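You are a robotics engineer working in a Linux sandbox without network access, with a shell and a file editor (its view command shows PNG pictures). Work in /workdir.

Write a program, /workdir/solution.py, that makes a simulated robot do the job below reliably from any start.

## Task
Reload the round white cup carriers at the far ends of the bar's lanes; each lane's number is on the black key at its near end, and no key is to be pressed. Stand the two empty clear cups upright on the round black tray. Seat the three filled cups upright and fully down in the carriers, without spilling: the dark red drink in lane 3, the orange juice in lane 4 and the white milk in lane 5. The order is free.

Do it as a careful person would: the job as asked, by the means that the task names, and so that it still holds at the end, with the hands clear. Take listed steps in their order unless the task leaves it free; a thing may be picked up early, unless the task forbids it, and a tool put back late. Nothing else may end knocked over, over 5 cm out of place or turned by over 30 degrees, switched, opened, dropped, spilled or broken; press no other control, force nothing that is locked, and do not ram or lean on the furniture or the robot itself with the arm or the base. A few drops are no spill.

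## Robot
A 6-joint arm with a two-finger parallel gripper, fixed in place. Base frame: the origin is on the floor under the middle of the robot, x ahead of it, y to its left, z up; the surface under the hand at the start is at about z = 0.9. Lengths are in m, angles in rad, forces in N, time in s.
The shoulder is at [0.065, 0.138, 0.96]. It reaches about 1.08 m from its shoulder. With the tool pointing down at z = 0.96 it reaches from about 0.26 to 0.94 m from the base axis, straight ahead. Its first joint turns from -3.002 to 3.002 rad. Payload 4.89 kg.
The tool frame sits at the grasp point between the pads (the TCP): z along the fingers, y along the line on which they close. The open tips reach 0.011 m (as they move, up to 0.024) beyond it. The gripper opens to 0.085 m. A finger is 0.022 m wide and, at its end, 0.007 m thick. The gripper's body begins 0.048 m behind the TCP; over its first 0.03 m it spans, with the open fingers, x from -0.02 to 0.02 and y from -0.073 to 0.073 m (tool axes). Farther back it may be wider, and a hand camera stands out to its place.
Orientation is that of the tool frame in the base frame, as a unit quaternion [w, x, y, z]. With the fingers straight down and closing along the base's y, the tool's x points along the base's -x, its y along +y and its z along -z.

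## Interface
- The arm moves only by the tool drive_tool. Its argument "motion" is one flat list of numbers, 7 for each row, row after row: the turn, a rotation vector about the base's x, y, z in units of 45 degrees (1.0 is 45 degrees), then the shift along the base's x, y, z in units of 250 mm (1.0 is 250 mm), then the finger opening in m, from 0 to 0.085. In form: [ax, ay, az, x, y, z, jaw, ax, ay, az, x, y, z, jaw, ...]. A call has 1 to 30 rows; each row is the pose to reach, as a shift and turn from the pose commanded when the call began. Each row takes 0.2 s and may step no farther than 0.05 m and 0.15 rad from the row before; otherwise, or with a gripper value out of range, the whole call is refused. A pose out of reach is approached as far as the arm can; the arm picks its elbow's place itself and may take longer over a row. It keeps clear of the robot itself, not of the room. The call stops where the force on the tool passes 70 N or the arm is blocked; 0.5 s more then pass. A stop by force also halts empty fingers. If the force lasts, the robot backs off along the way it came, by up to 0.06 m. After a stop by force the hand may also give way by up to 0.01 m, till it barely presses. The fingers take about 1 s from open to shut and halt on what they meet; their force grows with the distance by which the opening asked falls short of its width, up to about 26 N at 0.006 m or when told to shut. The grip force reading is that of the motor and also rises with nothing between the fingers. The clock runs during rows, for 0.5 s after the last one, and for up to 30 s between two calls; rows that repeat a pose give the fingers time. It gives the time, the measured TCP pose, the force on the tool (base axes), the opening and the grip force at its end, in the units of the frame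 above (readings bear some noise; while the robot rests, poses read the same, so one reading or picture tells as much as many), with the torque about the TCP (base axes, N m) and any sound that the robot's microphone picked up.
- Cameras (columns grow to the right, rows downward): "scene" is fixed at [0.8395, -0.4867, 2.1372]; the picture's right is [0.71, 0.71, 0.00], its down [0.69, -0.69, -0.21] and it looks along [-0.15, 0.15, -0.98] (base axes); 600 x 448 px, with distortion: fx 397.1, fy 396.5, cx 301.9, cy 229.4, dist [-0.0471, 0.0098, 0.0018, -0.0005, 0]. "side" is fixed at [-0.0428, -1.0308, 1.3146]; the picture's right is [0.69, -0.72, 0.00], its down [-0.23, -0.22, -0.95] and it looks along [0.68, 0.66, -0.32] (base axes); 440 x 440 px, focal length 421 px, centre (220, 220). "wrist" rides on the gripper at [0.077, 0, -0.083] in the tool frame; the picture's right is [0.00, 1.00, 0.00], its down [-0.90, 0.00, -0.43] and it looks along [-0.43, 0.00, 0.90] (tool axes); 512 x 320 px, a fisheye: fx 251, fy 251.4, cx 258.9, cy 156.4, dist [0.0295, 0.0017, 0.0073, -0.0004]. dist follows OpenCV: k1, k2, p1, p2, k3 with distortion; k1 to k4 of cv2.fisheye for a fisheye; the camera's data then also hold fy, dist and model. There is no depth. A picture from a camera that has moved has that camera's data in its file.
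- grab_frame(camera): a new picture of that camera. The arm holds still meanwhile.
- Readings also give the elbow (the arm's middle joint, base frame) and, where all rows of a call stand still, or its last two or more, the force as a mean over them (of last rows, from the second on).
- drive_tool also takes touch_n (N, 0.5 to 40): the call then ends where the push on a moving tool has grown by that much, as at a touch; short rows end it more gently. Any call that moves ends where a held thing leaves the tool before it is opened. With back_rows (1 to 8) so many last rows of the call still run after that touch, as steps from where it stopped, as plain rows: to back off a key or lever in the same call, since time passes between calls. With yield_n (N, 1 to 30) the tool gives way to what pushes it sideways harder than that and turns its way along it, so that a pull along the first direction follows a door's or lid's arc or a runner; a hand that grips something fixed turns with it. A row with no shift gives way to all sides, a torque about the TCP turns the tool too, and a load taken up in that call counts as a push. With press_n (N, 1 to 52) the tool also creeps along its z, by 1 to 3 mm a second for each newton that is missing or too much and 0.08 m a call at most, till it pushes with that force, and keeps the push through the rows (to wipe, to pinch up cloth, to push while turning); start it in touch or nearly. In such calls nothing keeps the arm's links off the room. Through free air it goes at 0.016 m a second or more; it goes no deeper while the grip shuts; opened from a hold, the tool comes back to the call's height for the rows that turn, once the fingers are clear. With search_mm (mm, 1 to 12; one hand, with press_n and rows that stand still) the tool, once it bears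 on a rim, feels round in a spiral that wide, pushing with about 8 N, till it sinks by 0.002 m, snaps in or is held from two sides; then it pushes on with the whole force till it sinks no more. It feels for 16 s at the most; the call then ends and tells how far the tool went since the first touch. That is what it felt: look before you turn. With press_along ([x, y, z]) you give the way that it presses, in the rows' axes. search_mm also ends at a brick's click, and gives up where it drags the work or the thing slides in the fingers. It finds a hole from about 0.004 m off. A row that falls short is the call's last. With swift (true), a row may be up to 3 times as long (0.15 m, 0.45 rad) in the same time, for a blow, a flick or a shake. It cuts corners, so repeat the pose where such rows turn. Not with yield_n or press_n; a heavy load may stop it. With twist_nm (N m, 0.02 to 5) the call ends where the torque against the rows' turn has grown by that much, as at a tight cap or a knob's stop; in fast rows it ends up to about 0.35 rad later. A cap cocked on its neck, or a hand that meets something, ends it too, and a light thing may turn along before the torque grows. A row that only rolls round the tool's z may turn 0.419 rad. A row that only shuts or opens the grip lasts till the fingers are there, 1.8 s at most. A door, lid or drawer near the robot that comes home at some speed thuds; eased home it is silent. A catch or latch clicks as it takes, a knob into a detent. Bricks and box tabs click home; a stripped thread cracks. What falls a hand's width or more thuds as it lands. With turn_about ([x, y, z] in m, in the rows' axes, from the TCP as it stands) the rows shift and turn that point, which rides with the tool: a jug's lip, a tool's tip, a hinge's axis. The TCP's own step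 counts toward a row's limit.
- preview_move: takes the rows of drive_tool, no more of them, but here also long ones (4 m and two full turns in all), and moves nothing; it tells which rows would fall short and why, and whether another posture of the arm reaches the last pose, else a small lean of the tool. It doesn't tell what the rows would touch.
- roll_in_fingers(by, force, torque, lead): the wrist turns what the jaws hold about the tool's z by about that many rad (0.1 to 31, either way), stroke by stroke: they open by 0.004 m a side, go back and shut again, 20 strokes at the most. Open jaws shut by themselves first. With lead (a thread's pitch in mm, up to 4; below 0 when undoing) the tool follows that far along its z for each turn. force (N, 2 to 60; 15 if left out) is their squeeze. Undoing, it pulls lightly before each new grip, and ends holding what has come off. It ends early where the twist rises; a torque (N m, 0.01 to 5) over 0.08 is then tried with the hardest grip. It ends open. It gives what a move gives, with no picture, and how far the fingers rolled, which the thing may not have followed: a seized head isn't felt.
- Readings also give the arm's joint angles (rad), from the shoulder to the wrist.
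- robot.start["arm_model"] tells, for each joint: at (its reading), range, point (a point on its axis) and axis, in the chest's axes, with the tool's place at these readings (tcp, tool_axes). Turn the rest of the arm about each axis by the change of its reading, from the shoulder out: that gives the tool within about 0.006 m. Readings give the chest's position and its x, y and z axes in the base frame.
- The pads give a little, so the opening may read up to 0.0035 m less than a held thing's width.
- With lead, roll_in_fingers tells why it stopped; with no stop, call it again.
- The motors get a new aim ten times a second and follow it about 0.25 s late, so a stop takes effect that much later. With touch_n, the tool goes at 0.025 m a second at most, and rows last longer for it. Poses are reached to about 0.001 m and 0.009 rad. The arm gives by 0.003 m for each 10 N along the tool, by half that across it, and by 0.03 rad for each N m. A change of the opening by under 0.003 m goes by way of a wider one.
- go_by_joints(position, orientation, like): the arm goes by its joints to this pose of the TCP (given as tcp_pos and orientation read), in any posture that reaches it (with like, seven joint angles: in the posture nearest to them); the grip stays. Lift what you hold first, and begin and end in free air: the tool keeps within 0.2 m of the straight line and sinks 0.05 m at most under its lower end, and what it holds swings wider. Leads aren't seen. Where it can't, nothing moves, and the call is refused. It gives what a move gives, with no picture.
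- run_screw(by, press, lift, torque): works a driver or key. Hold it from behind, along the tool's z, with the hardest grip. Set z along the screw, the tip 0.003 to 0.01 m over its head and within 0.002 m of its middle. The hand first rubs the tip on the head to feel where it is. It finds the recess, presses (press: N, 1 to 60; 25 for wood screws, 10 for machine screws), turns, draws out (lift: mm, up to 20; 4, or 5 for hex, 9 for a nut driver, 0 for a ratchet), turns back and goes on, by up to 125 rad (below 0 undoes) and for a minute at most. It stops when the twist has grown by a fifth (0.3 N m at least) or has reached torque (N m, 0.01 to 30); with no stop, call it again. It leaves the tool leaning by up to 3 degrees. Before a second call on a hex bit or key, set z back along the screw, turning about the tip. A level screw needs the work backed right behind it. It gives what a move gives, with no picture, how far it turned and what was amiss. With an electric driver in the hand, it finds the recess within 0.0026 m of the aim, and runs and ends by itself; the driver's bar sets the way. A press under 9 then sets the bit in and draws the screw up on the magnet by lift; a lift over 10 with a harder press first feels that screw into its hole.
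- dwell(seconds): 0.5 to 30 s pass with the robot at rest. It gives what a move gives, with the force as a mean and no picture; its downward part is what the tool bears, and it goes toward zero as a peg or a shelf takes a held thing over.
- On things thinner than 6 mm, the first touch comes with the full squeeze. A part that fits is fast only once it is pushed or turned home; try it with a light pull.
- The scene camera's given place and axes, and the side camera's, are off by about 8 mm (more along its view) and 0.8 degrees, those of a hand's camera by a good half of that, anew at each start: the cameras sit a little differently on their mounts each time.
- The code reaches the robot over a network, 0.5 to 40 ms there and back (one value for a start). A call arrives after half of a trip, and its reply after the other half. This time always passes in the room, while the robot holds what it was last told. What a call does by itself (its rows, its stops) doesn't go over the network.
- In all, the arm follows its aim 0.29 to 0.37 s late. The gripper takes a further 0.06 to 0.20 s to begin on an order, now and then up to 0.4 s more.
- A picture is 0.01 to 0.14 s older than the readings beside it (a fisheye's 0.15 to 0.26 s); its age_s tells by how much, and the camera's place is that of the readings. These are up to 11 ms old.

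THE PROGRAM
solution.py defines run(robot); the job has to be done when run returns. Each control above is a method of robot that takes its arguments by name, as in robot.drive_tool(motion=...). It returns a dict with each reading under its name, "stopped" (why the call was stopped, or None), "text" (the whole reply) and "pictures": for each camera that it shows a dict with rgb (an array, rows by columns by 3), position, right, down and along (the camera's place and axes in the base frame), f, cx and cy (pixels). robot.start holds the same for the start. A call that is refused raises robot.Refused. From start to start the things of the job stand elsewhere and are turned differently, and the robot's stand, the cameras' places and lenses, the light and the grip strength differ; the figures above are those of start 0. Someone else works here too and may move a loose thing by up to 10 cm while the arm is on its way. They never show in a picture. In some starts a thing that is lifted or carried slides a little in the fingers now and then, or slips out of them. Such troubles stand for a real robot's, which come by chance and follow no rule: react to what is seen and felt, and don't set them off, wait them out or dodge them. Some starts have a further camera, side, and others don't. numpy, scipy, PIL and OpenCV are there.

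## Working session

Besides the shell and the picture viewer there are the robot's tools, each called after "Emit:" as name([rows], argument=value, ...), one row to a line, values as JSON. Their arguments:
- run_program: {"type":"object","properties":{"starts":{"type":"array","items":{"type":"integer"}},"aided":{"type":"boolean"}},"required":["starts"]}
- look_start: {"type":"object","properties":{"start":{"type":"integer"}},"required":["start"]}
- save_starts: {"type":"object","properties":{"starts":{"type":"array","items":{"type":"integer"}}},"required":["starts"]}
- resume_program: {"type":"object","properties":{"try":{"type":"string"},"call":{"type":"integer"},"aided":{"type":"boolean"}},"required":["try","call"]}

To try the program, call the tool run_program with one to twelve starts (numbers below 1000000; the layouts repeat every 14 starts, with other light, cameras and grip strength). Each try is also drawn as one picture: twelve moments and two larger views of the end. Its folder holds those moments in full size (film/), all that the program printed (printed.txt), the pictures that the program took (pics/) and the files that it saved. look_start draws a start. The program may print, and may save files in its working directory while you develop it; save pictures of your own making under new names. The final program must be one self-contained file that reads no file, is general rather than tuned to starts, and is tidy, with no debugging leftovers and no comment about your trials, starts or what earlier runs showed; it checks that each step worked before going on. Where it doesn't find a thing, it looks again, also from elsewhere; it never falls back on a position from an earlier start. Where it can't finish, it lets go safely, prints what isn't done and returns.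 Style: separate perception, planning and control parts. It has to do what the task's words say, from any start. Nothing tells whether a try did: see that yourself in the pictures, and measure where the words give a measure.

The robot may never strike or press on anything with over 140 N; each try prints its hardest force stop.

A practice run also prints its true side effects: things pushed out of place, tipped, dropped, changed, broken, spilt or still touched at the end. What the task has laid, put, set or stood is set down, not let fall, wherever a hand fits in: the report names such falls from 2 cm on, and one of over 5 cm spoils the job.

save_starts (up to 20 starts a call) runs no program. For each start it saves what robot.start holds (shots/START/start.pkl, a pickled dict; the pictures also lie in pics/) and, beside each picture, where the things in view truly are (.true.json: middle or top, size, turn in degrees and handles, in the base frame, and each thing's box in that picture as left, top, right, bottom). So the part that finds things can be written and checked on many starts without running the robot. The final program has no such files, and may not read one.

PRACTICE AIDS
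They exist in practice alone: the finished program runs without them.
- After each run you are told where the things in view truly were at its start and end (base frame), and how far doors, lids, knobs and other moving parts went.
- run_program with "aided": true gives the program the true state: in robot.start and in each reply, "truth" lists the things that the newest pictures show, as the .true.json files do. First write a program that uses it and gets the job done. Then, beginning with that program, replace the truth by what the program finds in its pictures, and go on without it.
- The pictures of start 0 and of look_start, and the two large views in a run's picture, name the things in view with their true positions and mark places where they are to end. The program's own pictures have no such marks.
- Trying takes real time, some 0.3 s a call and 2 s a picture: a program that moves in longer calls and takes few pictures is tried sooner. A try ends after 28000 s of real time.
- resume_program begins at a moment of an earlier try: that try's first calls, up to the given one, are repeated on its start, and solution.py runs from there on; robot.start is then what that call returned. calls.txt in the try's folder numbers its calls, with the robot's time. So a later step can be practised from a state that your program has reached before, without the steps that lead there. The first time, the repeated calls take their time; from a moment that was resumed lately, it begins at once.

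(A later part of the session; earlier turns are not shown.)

View /workdir/runs/013_start4/film.png

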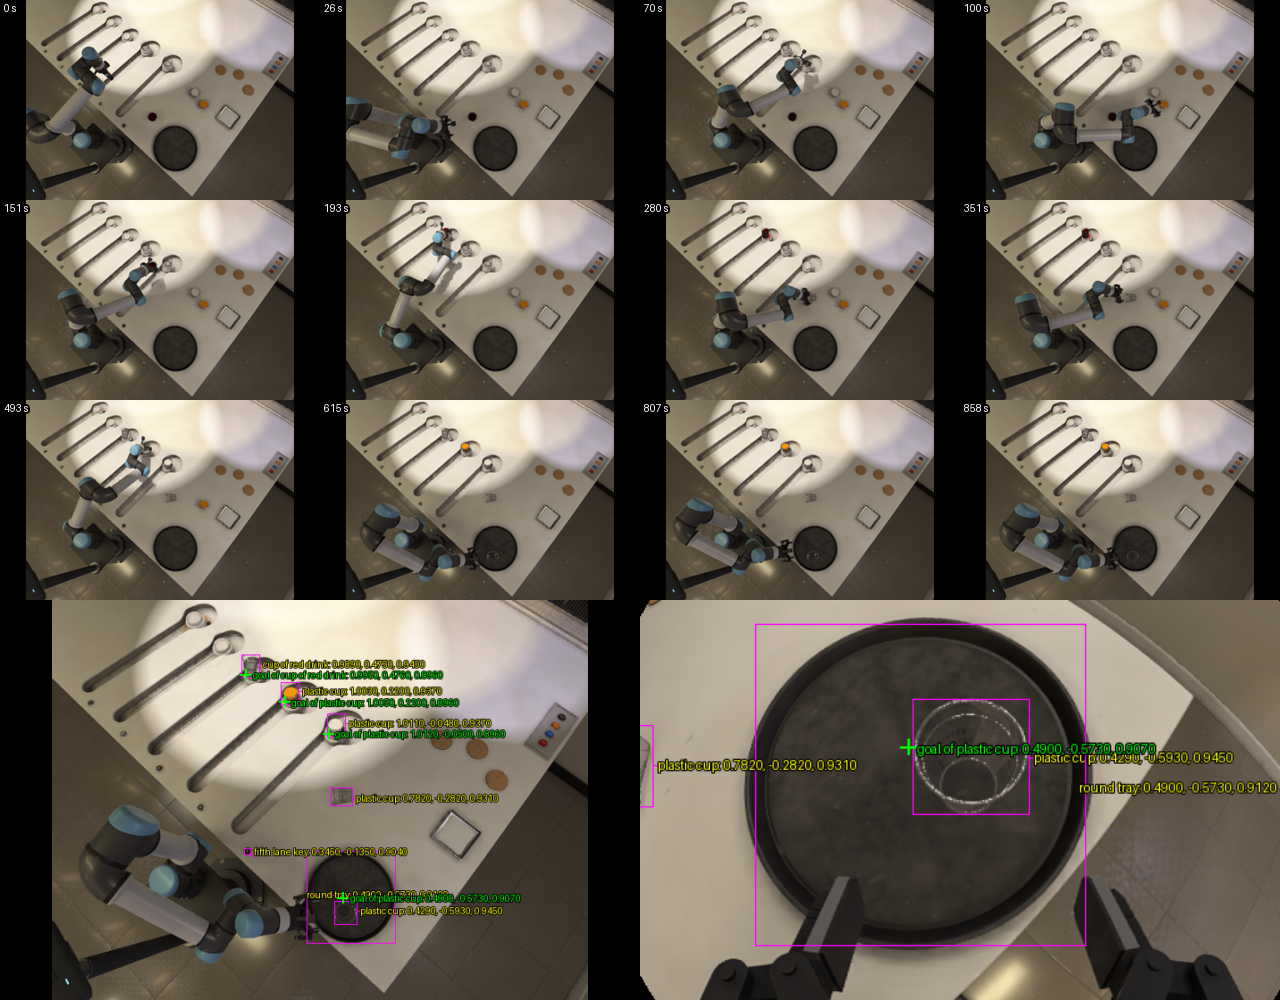

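```bash
cd /workdir; wc -l src/*.py; cat src/a_base.py src/b_view.py
```

```text
   75 src/a_base.py
  190 src/b_view.py
  301 src/c_things.py
  275 src/e_plan.py
  115 src/f_hand.py
  376 src/g_job.py
 1332 total
"""Reload the bar's cup carriers: empty cups go on the tray, each drink into its lane.

Parts: geometry, perception (pictures to things), planning (reach, clearance, places),
control (the hand's moves) and the job that ties them together.
"""
import itertools
from contextlib import suppress
from dataclasses import dataclass, field, replace
from functools import cached_property

import cv2
import numpy as np
from scipy.optimize import least_squares
from scipy.spatial.transform import Rotation

rad = np.radians
UP = np.array([0.0, 0.0, 1.0])

LANE_OF = {"red drink": 3, "orange juice": 4, "milk": 5}
COUNTER_Z = 0.9


# ------------------------------------------------------------------ geometry

def unit(v):
    return v / (np.linalg.norm(v, axis=-1, keepdims=True) + 1e-12)


def heading(angle):
    return np.stack([np.cos(angle), np.sin(angle), np.zeros_like(angle)], -1)


def gap(a, b):
    """Level distance between points."""
    return np.linalg.norm(a[..., :2] - b[..., :2], axis=-1)


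def at_height(p, z):
    return np.array([p[0], p[1], z])


def spokes(axis, count):
    """Unit vectors that go round an axis (or round each of several)."""
    first = unit(np.cross(axis, [0.31, 0.62, 0.45]))
    second = np.cross(axis, first)
    turn = np.arange(count)[:, None] * 2 * np.pi / count
    return first[..., None, :] * np.cos(turn) + second[..., None, :] * np.sin(turn)


@dataclass(frozen=True, eq=False)
class Pose:
    """A tool pose. Pointing down, the camera's side faces the azimuth; tilt swings the
    fingers toward the azimuth and lean swings them across it."""
    p: np.ndarray
    azimuth: float
    tilt: float
    lean: float = 0.0

    @cached_property
    def axes(self):
        turn = Rotation.from_euler("ZXY", [self.azimuth, self.lean, -self.tilt])
        return turn.as_matrix() * [1, -1, -1]

    def shifted(self, shift):
        return replace(self, p=self.p + shift)

    def backed(self, distance):
        return self.shifted(-distance * self.axes[:, 2])

    @staticmethod
    def from_reading(reading):
        w, x, y, z = reading["orientation"]
        axes = Rotation.from_quat([x, y, z, w]).as_matrix() * [1, -1, -1]
        azimuth, lean, pitch = Rotation.from_matrix(axes).as_euler("ZXY")
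        return Pose(np.array(reading["tcp_pos"], float), azimuth, -pitch, lean)


# ------------------------------------------------------------------ perception: pictures

SECTORS = 12


def all_round(evidence, seen, axis):
    """Sums a ring's evidence over its sectors so that an even spread beats one strong arc."""
    return (np.sqrt(evidence * seen).sum(axis) / np.maximum(seen.sum(axis), 0.65)) ** 2


def pick(image, uv):
    """Image values at fractional pixel places of any array shape."""
    flat = uv.reshape(-1, 2).astype(np.float32)
    rows = np.vstack([flat, np.zeros((-len(flat) % 1000, 2), np.float32)]).reshape(-1, 1000, 2)
    values = cv2.remap(image, rows, None, cv2.INTER_LINEAR, borderMode=cv2.BORDER_REPLICATE)
    return values.reshape(-1, *image.shape[2:])[:len(flat)].reshape(*uv.shape[:-1], *image.shape[2:])


def maximise(score, guess, span, step):
    """The best point of a grid round the guess, refined by ever finer steps."""
    step = np.array(step, float)
    ticks = [np.arange(-round(s / h), round(s / h) + 1) * h for s, h in zip(span, step)]
    points = guess + np.stack(np.meshgrid(*ticks), -1).reshape(-1, len(step))
    values = np.concatenate([score(points[i:i + 3000]) for i in range(0, len(points), 3000)])
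    best = points[values.argmax()]
    moves = np.array(list(itertools.product((0, -1, 1), repeat=len(step))))
    for halving in range(1, 4):
        for _ in range(4):
            values = score(best + moves * step / 2 ** halving)
            best = best + moves[values.argmax()] * step / 2 ** halving
            if not values.argmax():
                break
    return best, values.max()


@dataclass(frozen=True)
class Ring:
    """A circular band on a thing, at a height over the thing's foot. Its kind is "clear"
    (plastic: dark on white, bright on black), "bright", any "edge" or a "dark" disc's edge."""
    height: float
    radius: float
    width: float
    kind: str

    def probes(self, pixel):
        """Outward offsets just outside and just inside the band's two borders."""
        inner, outer = max(self.width / 2 - 1.3 * pixel, 0), max(self.width / 2 + 1.3 * pixel, 1.9 * pixel)
        return (-outer, -inner, inner, outer) if self.kind in ("clear", "bright") else (-outer, outer)

    def contrast(self, shades):
        """From the shades at the probes to evidence between 0 and 1."""
        if self.kind == "dark":
            step, half = shades[1] - shades[0], 0.6
        elif self.kind == "edge":
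            step, half = np.abs(shades[1] - shades[0]), 0.15
        else:
            rises = shades[1] - shades[0], shades[2] - shades[3]
            step, half = np.minimum(*rises), 0.03
            if self.kind == "clear":
                behind = (shades[0] + shades[3]) / 2
                step = np.maximum(step * (behind < -0.3), -np.maximum(*rises) * (behind > -0.65))
        step = np.maximum(step, 0)
        return step / (step + half)


class View:
    """A wrist picture. The mount is the camera's small shift and roll in tool axes."""

    def __init__(self, picture, pose, mount):
        self.picture, self.pose = picture, pose
        self.rgb = picture["rgb"].astype(np.float32)
        self.origin = picture["position"] + pose.axes @ mount[:3]
        axes = np.array([picture[name] for name in ("right", "down", "along")], float)
        self.axes = Rotation.from_rotvec([0, 0, mount[3]]).as_matrix() @ axes
        self.focal = np.array([picture["f"], picture.get("fy", picture["f"])])
        shade = np.log(cv2.GaussianBlur(self.rgb.mean(2), (0, 0), 0.7) + 12)
        self.shade = shade - np.float32(np.percentile(shade[::4, ::4], 80))  # log brightness, white at 0

    def project(self, points):
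        ray = (points - self.origin) @ self.axes.T
        across = np.hypot(ray[..., 0], ray[..., 1]) + 1e-12
        angle = np.arctan2(across, ray[..., 2])
        bent = angle * np.polyval([*self.picture["dist"][3::-1], 1], angle * angle)
        return ray[..., :2] * (bent / across)[..., None] * self.focal + [self.picture["cx"], self.picture["cy"]]

    def pixel_size(self, point):
        return np.linalg.norm(point - self.origin, axis=-1) / self.focal[0]

    def in_frame(self, uv):
        return ((uv > 2) & (uv < np.array(self.rgb.shape[1::-1]) - 3)).all(-1)

    def shows(self, points):
        """Which points are in the frame and not behind the open gripper."""
        eye = (self.origin - self.pose.p) @ self.pose.axes
        ray = (points - self.origin) @ self.pose.axes
        clear = self.in_frame(self.project(points))
        for face in (0.018, -0.014):
            part = (face - eye[0]) / np.minimum(ray[..., 0], -1e-9)
            y, z = np.abs(eye[1] + part * ray[..., 1]), eye[2] + part * ray[..., 2]
            finger = (y > 0.039) & (y < 0.06) & (z < 0.015)
            links = (y > 0.025) & (y < 0.08) & (z < -0.018)
            clear &= ~((part < 1) & (finger | links | (z < -0.045)))
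        return clear

    def ring_score(self, ring, foot, axis, dent=0.0):
        """Evidence for the ring on things with these feet and axes, judged by short arcs.
        The fingers may have dented the ring by that part of its width."""
        centre, ways, closing = foot + ring.height * axis, spokes(axis, 8 * SECTORS), self.pose.axes[:, 1]
        ways = ways - dent * (ways @ closing)[..., None] * closing
        uv = self.project(centre[..., None, :] + ring.radius * ways)
        normal = unit((np.roll(uv, 1, -2) - np.roll(uv, -1, -2))[..., ::-1] * [1, -1])
        normal *= np.sign(((uv - uv.mean(-2, keepdims=True)) * normal).sum((-1, -2)))[..., None, None]
        return self.band_score(ring, uv, normal, self.pixel_size(centre.reshape(-1, 3).mean(0)))

    def band_score(self, ring, uv, normal, pixel):
        """Evidence for a band like the ring's along picture lines of 8 points a sector."""
        arcs = (*uv.shape[:-2], SECTORS, 2, 4)
        evidence = ring.contrast([pick(self.shade, uv + offset / pixel * normal).reshape(arcs).mean(-1)
                                  for offset in ring.probes(pixel)])
        seen = self.in_frame(uv).reshape(arcs).all(-1) / (2 * SECTORS)
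        return all_round((evidence * seen).sum(-1), seen.sum(-1), -1)

    def thin_lines(self, band, slack):
        """Maps of the evidence for thin lines within so many pixels, one for each of
        their six directions."""
        uv, maps = np.indices(self.shade.shape)[::-1].transpose(1, 2, 0), []
        for along in heading(np.arange(6) * np.pi / 6)[:, :2]:
            smooth = np.mean([pick(self.shade, uv + step * along) for step in range(-3, 4)], 0)
            evidence = band.contrast([pick(smooth, uv + offset * along[::-1] * [1, -1]) for offset in (-2, 0, 0, 2)])
            maps.append(cv2.dilate(evidence, cv2.getStructuringElement(cv2.MORPH_ELLIPSE, (2 * slack + 1,) * 2)))
        return np.array(maps)

    def ring_map(self, ring, feet, count=48):
        """Evidence for an upright thing's ring over a level grid of feet, and the part of
        the ring that is in view."""
        points = feet + ring.height * UP
        cell = gap(feet[0, 0], feet[0, 1])
        top, shown = pick(self.shade, self.project(points)), self.shows(points).astype(np.float32)
        probes = ring.probes(0.8 * cell)

        def moved(image, way, distance):
            shift = np.c_[np.eye(2), -way[:2] * distance / cell]
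            return cv2.warpAffine(image, shift, image.shape[::-1], borderMode=cv2.BORDER_REPLICATE)

        evidence, seen = np.zeros((2, SECTORS, *top.shape), np.float32)
        for i, way in enumerate(spokes(UP, count)):
            visible = moved(shown, way, ring.radius)
            across = [moved(top, way, ring.radius + offset) for offset in probes]
            evidence[i * SECTORS // count] += visible * ring.contrast(across)
            seen[i * SECTORS // count] += visible
        return all_round(evidence / count, seen / count, 0), seen.sum(0) / count


def find_mount(pictures, pose, opening):
    """The camera's offset from its stated place, from the outline of the open fingers.
    The fingers keep their place in all pictures, so the brightest values frame them best."""
    half, tip, side = opening / 2 - 0.0005, 0.009, 0.011
    marks = []
    for s in (-1, 1):
        marks += [([side, s * (half + y), tip], [0, 1, 0], [1, 0, 1]) for y in np.linspace(0.001, 0.005, 6)]
        marks += [([x, s * half, tip], [1, 0, 0], [0, -s, 0]) for x in np.linspace(-0.007, 0.009, 10)]
        marks += [([-side, s * half, z], [0, 0, 1], [0, -s, 0]) for z in np.linspace(-0.02, 0.004, 12)]
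    points, along, outward = np.array(marks).transpose(1, 0, 2) @ pose.axes.T
    points = points + pose.p
    picture = dict(pictures[-1], rgb=np.max([p["rgb"] for p in pictures], 0))
    stated = View(picture, pose, np.zeros(4))
    uv = stated.project(points)
    normal = unit((stated.project(points + 1e-3 * along) - uv)[:, ::-1] * [1, -1])
    normal *= np.sign(((stated.project(points + 1e-3 * outward) - uv) * normal).sum(1))[:, None]

    def outline_score(shifts):
        uv = stated.project(points - (shifts @ stated.axes)[:, None])
        return np.clip(pick(stated.shade, uv + 2 * normal) - pick(stated.shade, uv - 2 * normal), 0, 1).mean(1)

    shift, _ = maximise(outline_score, np.zeros(3), [0.02] * 3, [0.001, 0.001, 0.002])
    mount = np.r_[shift @ stated.axes @ pose.axes, 0]
    offsets = np.linspace(-4, 4, 33)
    for _ in range(3):
        uv = View(picture, pose, mount).project(points)
        profile = np.exp(pick(stated.shade, uv[:, None] + offsets[:, None] * normal[:, None]))
        rise = np.gradient(profile, axis=1).clip(0) ** 3
        edge = uv + (rise @ offsets / (rise.sum(1) + 1e-9))[:, None] * normal

        def misfit(m):
            return np.r_[((View(picture, pose, m).project(points) - edge) * normal).sum(1) * 2, m[3] / 0.006]

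        mount = least_squares(misfit, mount, loss="soft_l1", x_scale=0.002).x
    return mount
```

```bash
cd /workdir; cat src/c_things.py
```

```text
# ------------------------------------------------------------------ perception: things

CUP_RIM = Ring(0.082, 0.0388, 0.0035, "clear")
CUP_STEP = Ring(0.067, 0.0358, 0.0012, "clear")
CUP_BASE = Ring(0.003, 0.0265, 0.0012, "clear")
CARRIER_LIP = Ring(0.010, 0.0387, 0.002, "bright")
CARRIER_FLOOR = Ring(0.0, 0.0295, 0.002, "edge")
TRAY_RIM = Ring(0.018, 0.175, 0.009, "dark")
KEY_CAP = Ring(0.0, 0.015, 0.011, "dark")
SEAT_Z, TRAY_Z, KEY_Z = COUNTER_Z - 0.004, COUNTER_Z + 0.004, COUNTER_Z + 0.007
WALL_RADIUS, WALL_SLOPE = 0.0268, 0.1
LYING_MIDDLE, LYING_RADIUS, LYING_RISE = 0.041, 0.033, 0.123  # along the axis, over the ground; the axis' slope
DENT_PER_NEWTON = 0.0047
CUP_CLEAR, CUP_FAINT = 0.22, 0.125  # least scores of a fit; an empty cup in a carrier shows faintly

DIGIT_STROKES = {  # on a grid 4 wide and 8 high, from the top left
    1: [0.5, 1, 2.3, 0, 2.3, 8],
    2: [0, 1, 1.5, 0, 3, 0.2, 3.8, 1.8, 3.3, 3.6, 0, 8, 4, 8],
    3: [0, 0.5, 2, 0, 3.6, 1, 3.5, 2.8, 1.4, 3.8, 3.4, 4.4, 4, 6, 3.2, 7.6, 1.8, 8, 0, 7.4],
    4: [3.1, 8, 3.1, 0, -0.2, 5.8, 4.4, 5.8],
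    5: [3.6, 0, 0.5, 0, 0.3, 3.4, 2.2, 3.1, 3.7, 4.2, 3.9, 6.2, 3, 7.7, 1.6, 8, 0, 7.4],
    6: [3.6, 0.3, 2, 0, 0.5, 1.5, 0, 5, 0.7, 7.5, 2.2, 8, 3.8, 6.8, 3.8, 4.4, 2.2, 3.2, 0.2, 4.4],
    7: [0, 0, 4, 0, 1.4, 8],
    8: [2, 3.8, 0.4, 2.6, 0.4, 0.9, 2, 0, 3.6, 0.9, 3.6, 2.6, 0, 5.2, 0.2, 7.2, 2, 8, 3.8, 7.2, 4, 5.2, 2, 3.8],
    9: [0.4, 7.7, 2, 8, 3.5, 6.5, 4, 3, 3.3, 0.5, 1.8, 0, 0.2, 1.2, 0.2, 3.6, 1.8, 4.8, 3.8, 3.6],
}


@dataclass(frozen=True, eq=False)
class Cup:
    """A cup: the middle of its foot, its axis toward the mouth, its drink and the drink's level."""
    foot: np.ndarray
    axis: np.ndarray = field(default_factory=UP.copy)
    drink: str = None
    level: float = None

    @property
    def lean(self):
        return np.arccos(np.clip(self.axis[2], -1, 1))

    @property
    def lying(self):
        return self.lean > rad(45)

    @property
    def least_score(self):
        """What a fit must score to confirm the cup where it is expected."""
        return CUP_FAINT if self.drink is None and not self.lying else CUP_CLEAR

    def point(self, height):
        return self.foot + height * self.axis

    def carried(self, start, end):
        """Where the cup is once the tool that holds it has gone from one pose to another."""
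        turn = end.axes @ start.axes.T
        return replace(self, foot=end.p + turn @ (self.foot - start.p), axis=turn @ self.axis)


def drink_top(level):
    return Ring(level, WALL_RADIUS + WALL_SLOPE * level - 0.0006, 0.0, "edge")


def level_grid(centre, half, cell):
    """Points of a level square round the centre; columns run along x and rows along y."""
    ticks = np.arange(-round(half / cell), round(half / cell) + 1) * cell
    return centre + np.stack([*np.meshgrid(ticks, ticks), np.zeros((len(ticks), len(ticks)))], -1)


def peaks(evidence, grid, least, spacing=0.07, count=12):
    """The places of a map's local maxima, best first."""
    evidence, found = evidence.copy(), []
    while evidence.max() > least and len(found) < count:
        found.append(grid[np.unravel_index(evidence.argmax(), evidence.shape)])
        evidence[gap(grid, found[-1]) < spacing] = 0
    return found


def fused_map(views, grid, ring):
    """The views' mean evidence for a ring, over that of the texture round it. Nearer and
    fuller sights count for more."""
    cell = gap(grid[0, 0], grid[0, 1])
    slack = np.ones((2 * round(0.003 / cell) + 1,) * 2)
    total, weights = np.zeros((2, *grid.shape[:2]))
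    for view in views:
        near = gap(grid, view.origin) < 0.5 + ring.radius
        part = np.ix_(near.any(1), near.any(0))
        if min(grid[part].shape[:2]) < 2:
            continue
        evidence, seen = view.ring_map(ring, grid[part])
        evidence -= cv2.GaussianBlur(evidence, (0, 0), max(0.25 * ring.radius, 2 * ring.width) / cell)
        weight = seen ** 2 * (0.4 / np.linalg.norm(grid[part] - view.origin, axis=-1)) ** 4
        total[part] += weight * cv2.dilate(evidence.clip(0), slack)
        weights[part] += weight
    return total / (weights + 0.05)


def cup_spots(views, around, reach, count=12):
    """Likely feet of upright cups, best first."""
    grid = level_grid(at_height(around, COUNTER_Z), reach + 0.05, 0.002 if reach > 0.3 else 0.0015)
    rim, drink = fused_map(views, grid, CUP_RIM), fused_map(views, grid, drink_top(0.064))
    return peaks((rim + np.sqrt(rim * drink)) * (gap(grid, around) < reach), grid, 0.1, count=count)


def fit_cup(views, cup, reach, depth, pitch=0.0, roll=0.0, squeeze=0.0):
    """The cup's pose that fits the views best, and its score. The cup may be off by reach
    across the last view and by depth along it, and turned by pitch about the closing line
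    and by roll across it. Squeeze is the grip force on it."""
    last, pivot = views[-1], cup.point(CUP_STEP.height)
    sight, closing = unit(pivot - last.origin), last.pose.axes[:, 1]
    ways = np.array([unit(np.cross(closing, UP)), closing, sight])
    turns = np.array([unit(np.cross(cup.axis, closing)), closing])
    cell, dent = max(1.3 * last.pixel_size(pivot), 0.0008), DENT_PER_NEWTON * squeeze

    def posed(x):
        axis = unit(cup.axis + x[..., 3:] @ turns) if x.shape[-1] > 3 else cup.axis
        return pivot + x[..., :3] @ ways - CUP_STEP.height * axis, axis

    def mouth_score(x):
        rings = [view.ring_score(ring, *posed(x), dent) for view in views for ring in (CUP_RIM, CUP_STEP)]
        return np.mean(rings, 0) - 0.03 * np.linalg.norm(x[..., :3] / [reach, reach, depth], axis=-1)

    def score(x):
        foot, axis = posed(x)
        if cup.level:
            lower = [0.25 * view.ring_score(drink_top(cup.level), foot + cup.level * (axis - UP), UP, dent)
                     for view in views]
        else:
            lower = [0.5 * view.ring_score(CUP_BASE, foot, axis) for view in views]
        return mouth_score(x) + np.mean(lower, 0) - 0.1 * np.linalg.norm(x[..., 3:], axis=-1)

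    x, _ = maximise(score if cup.level else mouth_score, np.zeros(3), [reach, reach, depth], [cell, cell, 0.002])
    if pitch:
        x, _ = maximise(score, np.r_[x, 0, 0], [2 * cell, cell, 0.003, pitch, roll], [cell, cell, 0.0015, 0.04, 0.04])
    foot, axis = posed(x)
    return replace(cup, foot=foot, axis=axis), score(x)


def with_drink(view, cup):
    """The upright cup with the drink that its colour tells of. Milk is bright and even,
    where an empty cup shows what lies under it."""
    pixels = view.rgb.reshape(-1, 3)
    white = np.median(pixels[pixels.sum(1) >= np.percentile(pixels.sum(1), 70)], 0)
    disc = cup.point(0.064) + np.linspace(0.004, 0.024, 6)[:, None, None] * spokes(UP, 24)
    colours = pick(view.rgb, view.project(disc)).reshape(-1, 3) / white
    red, _, blue = np.median(colours, 0)
    low, middle, high = np.percentile(colours.mean(1), [20, 50, 80])
    levels = np.arange(0.05, 0.074, 0.0005)
    tops = [view.ring_score(drink_top(level), cup.foot, UP) for level in levels]
    view.dbg = (red, blue, (high - low) / middle, max(tops))
    if blue < 0.66 * red:
        drink = "orange juice" if red > 0.55 else "red drink"
    elif red - (high - low) / middle > 0.63 and max(tops) > 0.2:
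        drink = "milk"
    else:
        return replace(cup, drink=None, level=None)
    return replace(cup, drink=drink, level=levels[np.argmax(tops)])


def upright_cups(view, around, reach, seats, expected=()):
    """The upright cups that one near view shows round a place: in the carriers, where cups
    are expected, or elsewhere."""
    likely = [cup for cup in [*map(Cup, seats), *expected] if gap(cup.foot, around) < reach]
    others = [Cup(foot) for foot in cup_spots([view], around, reach, count=4)
              if all(gap(foot, seat) > 0.06 for seat in seats)]
    fits = []
    for guess in likely + others:
        cup = with_drink(view, fit_cup([view], guess, 0.006, 0.004)[0])
        cup, score = fit_cup([view], cup, 0.003, 0.002)
        if score > (cup.least_score if guess in likely else CUP_CLEAR) and view.shows(cup.point(CUP_RIM.height)):
            fits.append((score, cup))
    cups = [cup for _, cup in sorted(fits, key=lambda fit: -fit[0])]
    return [cup for i, cup in enumerate(cups) if all(gap(cup.foot, other.foot) > 0.06 for other in cups[:i])]


def fit_carrier(view, seat, reach):
    """The middle of a carrier's floor, and the score of its lip."""
    def score(shift):
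        foot = seat + shift @ np.eye(3)[:2]
        return view.ring_score(CARRIER_LIP, foot, UP) + 0.3 * view.ring_score(CARRIER_FLOOR, foot, UP)

    shift, _ = maximise(score, np.zeros(2), [reach, reach], [0.001, 0.001])
    return seat + [*shift, 0], view.ring_score(CARRIER_LIP, seat + [*shift, 0], UP)


def carrier_spots(views, key, forward):
    """Likely places of the carrier at the far end of the lane that begins at this key."""
    grid = level_grid(at_height(key + 0.65 * forward, SEAT_Z), 0.3, 0.002)
    in_lane = (np.abs((grid - key) @ np.cross(UP, forward)) < 0.12) & ((grid - key) @ forward > 0.4)
    return peaks(fused_map(views, grid, CARRIER_LIP) * in_lane, grid, 0.02, count=3)


def find_tray(views, around, reach):
    """The middle of the tray's floor, or None."""
    grid = level_grid(at_height(around, COUNTER_Z), reach + 0.25, 0.005)
    found = peaks(fused_map(views, grid, TRAY_RIM) * (gap(grid, around) < reach), grid, 0.17, count=1)
    return at_height(found[0], TRAY_Z) if found else None


def key_row(views, around, reach):
    """The black keys, which stand in one row along the bar, clearest first."""
    grid = level_grid(at_height(around, KEY_Z), reach, 0.002)
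    evidence = fused_map(views, grid, KEY_CAP)
    spots = peaks(evidence, grid, 0.25)
    rows = [[p for p in spots if abs((p - a) @ np.cross(unit(b - a), UP)) < 0.015]
            for a, b in itertools.combinations(spots[:4], 2)]
    return max(rows, key=lambda row: sum(evidence[gap(grid, p) < 0.001].max() - 0.25 for p in row), default=[])


def digit_scores(view, key, forward):
    """How well each digit matches the one on this key; forward is the digit's up."""
    cell = 0.00025
    ticks = np.arange(-80, 81)[:, None] * cell
    patch = pick(view.rgb.mean(2), view.project(key - ticks[:, None] * forward + ticks * np.cross(forward, UP)))
    scores = {}
    for digit, strokes in DIGIT_STROKES.items():
        mark = np.zeros((48, 40), np.float32)
        cv2.polylines(mark, [np.int32(np.reshape(strokes, (-1, 2)) * [4.5, 4] + [11, 8])], False, 1.0, 5)
        mark = cv2.GaussianBlur(mark, (0, 0), 0.7 * view.pixel_size(key) / cell)
        scores[digit] = cv2.matchTemplate(patch, mark, cv2.TM_CCOEFF_NORMED).max()
    return scores


def number_keys(readings, forward):
    """Lane number to key, from (key, digit scores) pairs; numbers run on along the row."""
    if len(readings) < 2:
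        return {}
    places = np.array([key @ np.cross(UP, forward) for key, _ in readings])
    steps = np.round((places - places.min()) / np.diff(np.sort(places)).min()).astype(int)
    numbers = max((first + sign * steps for first in DIGIT_STROKES for sign in (1, -1)),
                  key=lambda numbers: sum(scores.get(n, 0) for n, (_, scores) in zip(numbers, readings)))
    return {int(n): key for n, (key, _) in zip(numbers, readings)}


def counter_edge(view, key, forward):
    """A point of the counter's near edge, behind this key, or None."""
    line = at_height(key, COUNTER_Z) - np.arange(0.022, 0.12, 0.001)[:, None] * forward
    dark = (pick(view.shade, view.project(line)) < -0.6) & view.shows(line)
    return line[dark.argmax()] if dark.any() else None


def lying_pose(x, tray):
    """Feet and axes of lying cups, from their middles' x and y and their mouths' azimuth."""
    ground = np.where(gap(x, tray) < TRAY_RIM.radius, TRAY_Z, COUNTER_Z)
    axis = unit(heading(x[..., 2]) + LYING_RISE * UP)
    return np.stack([x[..., 0], x[..., 1], ground + LYING_RADIUS], -1) - LYING_MIDDLE * axis, axis


def cup_sides(view, foot, axis, count):
    """Points on the two sides of cups' outlines, and the way across the outlines."""
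    heights = np.linspace(0.006, 0.06, count)[:, None]
    across = unit(np.cross(axis, foot - view.origin))[..., None, :]
    middle, radius = foot[..., None, :] + heights * axis[..., None, :], WALL_RADIUS + WALL_SLOPE * heights
    return np.concatenate([middle + radius * across, middle - radius * across], -2), across


def outline_score(view, foot, axis):
    """Evidence for empty cups seen from any side."""
    points, across = cup_sides(view, foot, axis, 4 * SECTORS)
    uv, pixel = view.project(points), view.pixel_size(foot.reshape(-1, 3).mean(0))
    sides = view.band_score(CUP_STEP, uv, unit(view.project(points + 0.001 * across) - uv), pixel)
    return np.mean([sides, *(view.ring_score(ring, foot, axis) for ring in (CUP_RIM, CUP_STEP, CUP_BASE))], 0)


def fit_lying(views, cup, reach):
    """The lying cup's pose that fits the views best, and its score."""
    middle, across = cup.point(LYING_MIDDLE), unit(np.cross(UP, cup.axis))

    def posed(x):
        axis = unit(cup.axis + x[..., 3:4] * across + x[..., 4:] * UP)
        return middle + x[..., :3] - LYING_MIDDLE * axis, axis

    def score(x):
        return np.mean([outline_score(view, *posed(x)) for view in views], 0) - np.abs(x) @ [0, 0, 12, 0, 0.3]

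    x, best = maximise(score, np.zeros(5), [reach, reach, 0, 20 * reach, 0], [0.0015, 0.0015, 0.002, 0.05, 0.05])
    return Cup(*posed(x)), best


def lying_cup(view, around, reach, tray):
    """The cup that lies on its side near a place, or None."""
    grid = level_grid(around, reach, 0.005)
    grid = grid[(gap(grid, around) < reach) & view.shows(at_height(around, TRAY_Z + LYING_RADIUS) + (grid - around))]
    lines, guesses = view.thin_lines(CUP_STEP, round(0.003 / view.pixel_size(around))), []
    for azimuth in rad(np.arange(0, 360, 9)):
        places = np.c_[grid[:, :2], np.full(len(grid), azimuth)]
        foot, axis = lying_pose(places, tray)
        rings = [(foot + ring.height * axis)[:, None] + ring.radius * spokes(axis, 20) for ring in (CUP_RIM, CUP_BASE)]
        evidence = 1.0
        for line in rings + np.split(cup_sides(view, foot, axis, 7)[0], 2, 1):
            uv = view.project(line)
            du, dv = np.moveaxis(np.diff(uv, axis=1), -1, 0)
            u, v = np.moveaxis(((uv[:, 1:] + uv[:, :-1]) / 2).round().astype(int), -1, 0)
            way = np.round(np.arctan2(dv, du) * 6 / np.pi).astype(int) % 6
            evidence *= 0.1 + lines[way, v.clip(0, lines.shape[1] - 1), u.clip(0, lines.shape[2] - 1)].mean(1)
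        guesses += [(evidence[i], places[i]) for i in np.argsort(-evidence)[:1]]
    guesses.sort(key=lambda guess: -guess[0])
    fits = [fit_lying([view], Cup(*lying_pose(place, tray)), 0.0045) for _, place in guesses[:8]]
    cup, score = max(fits, key=lambda fit: fit[1], default=(None, 0))
    return cup if score > CUP_CLEAR else None
```

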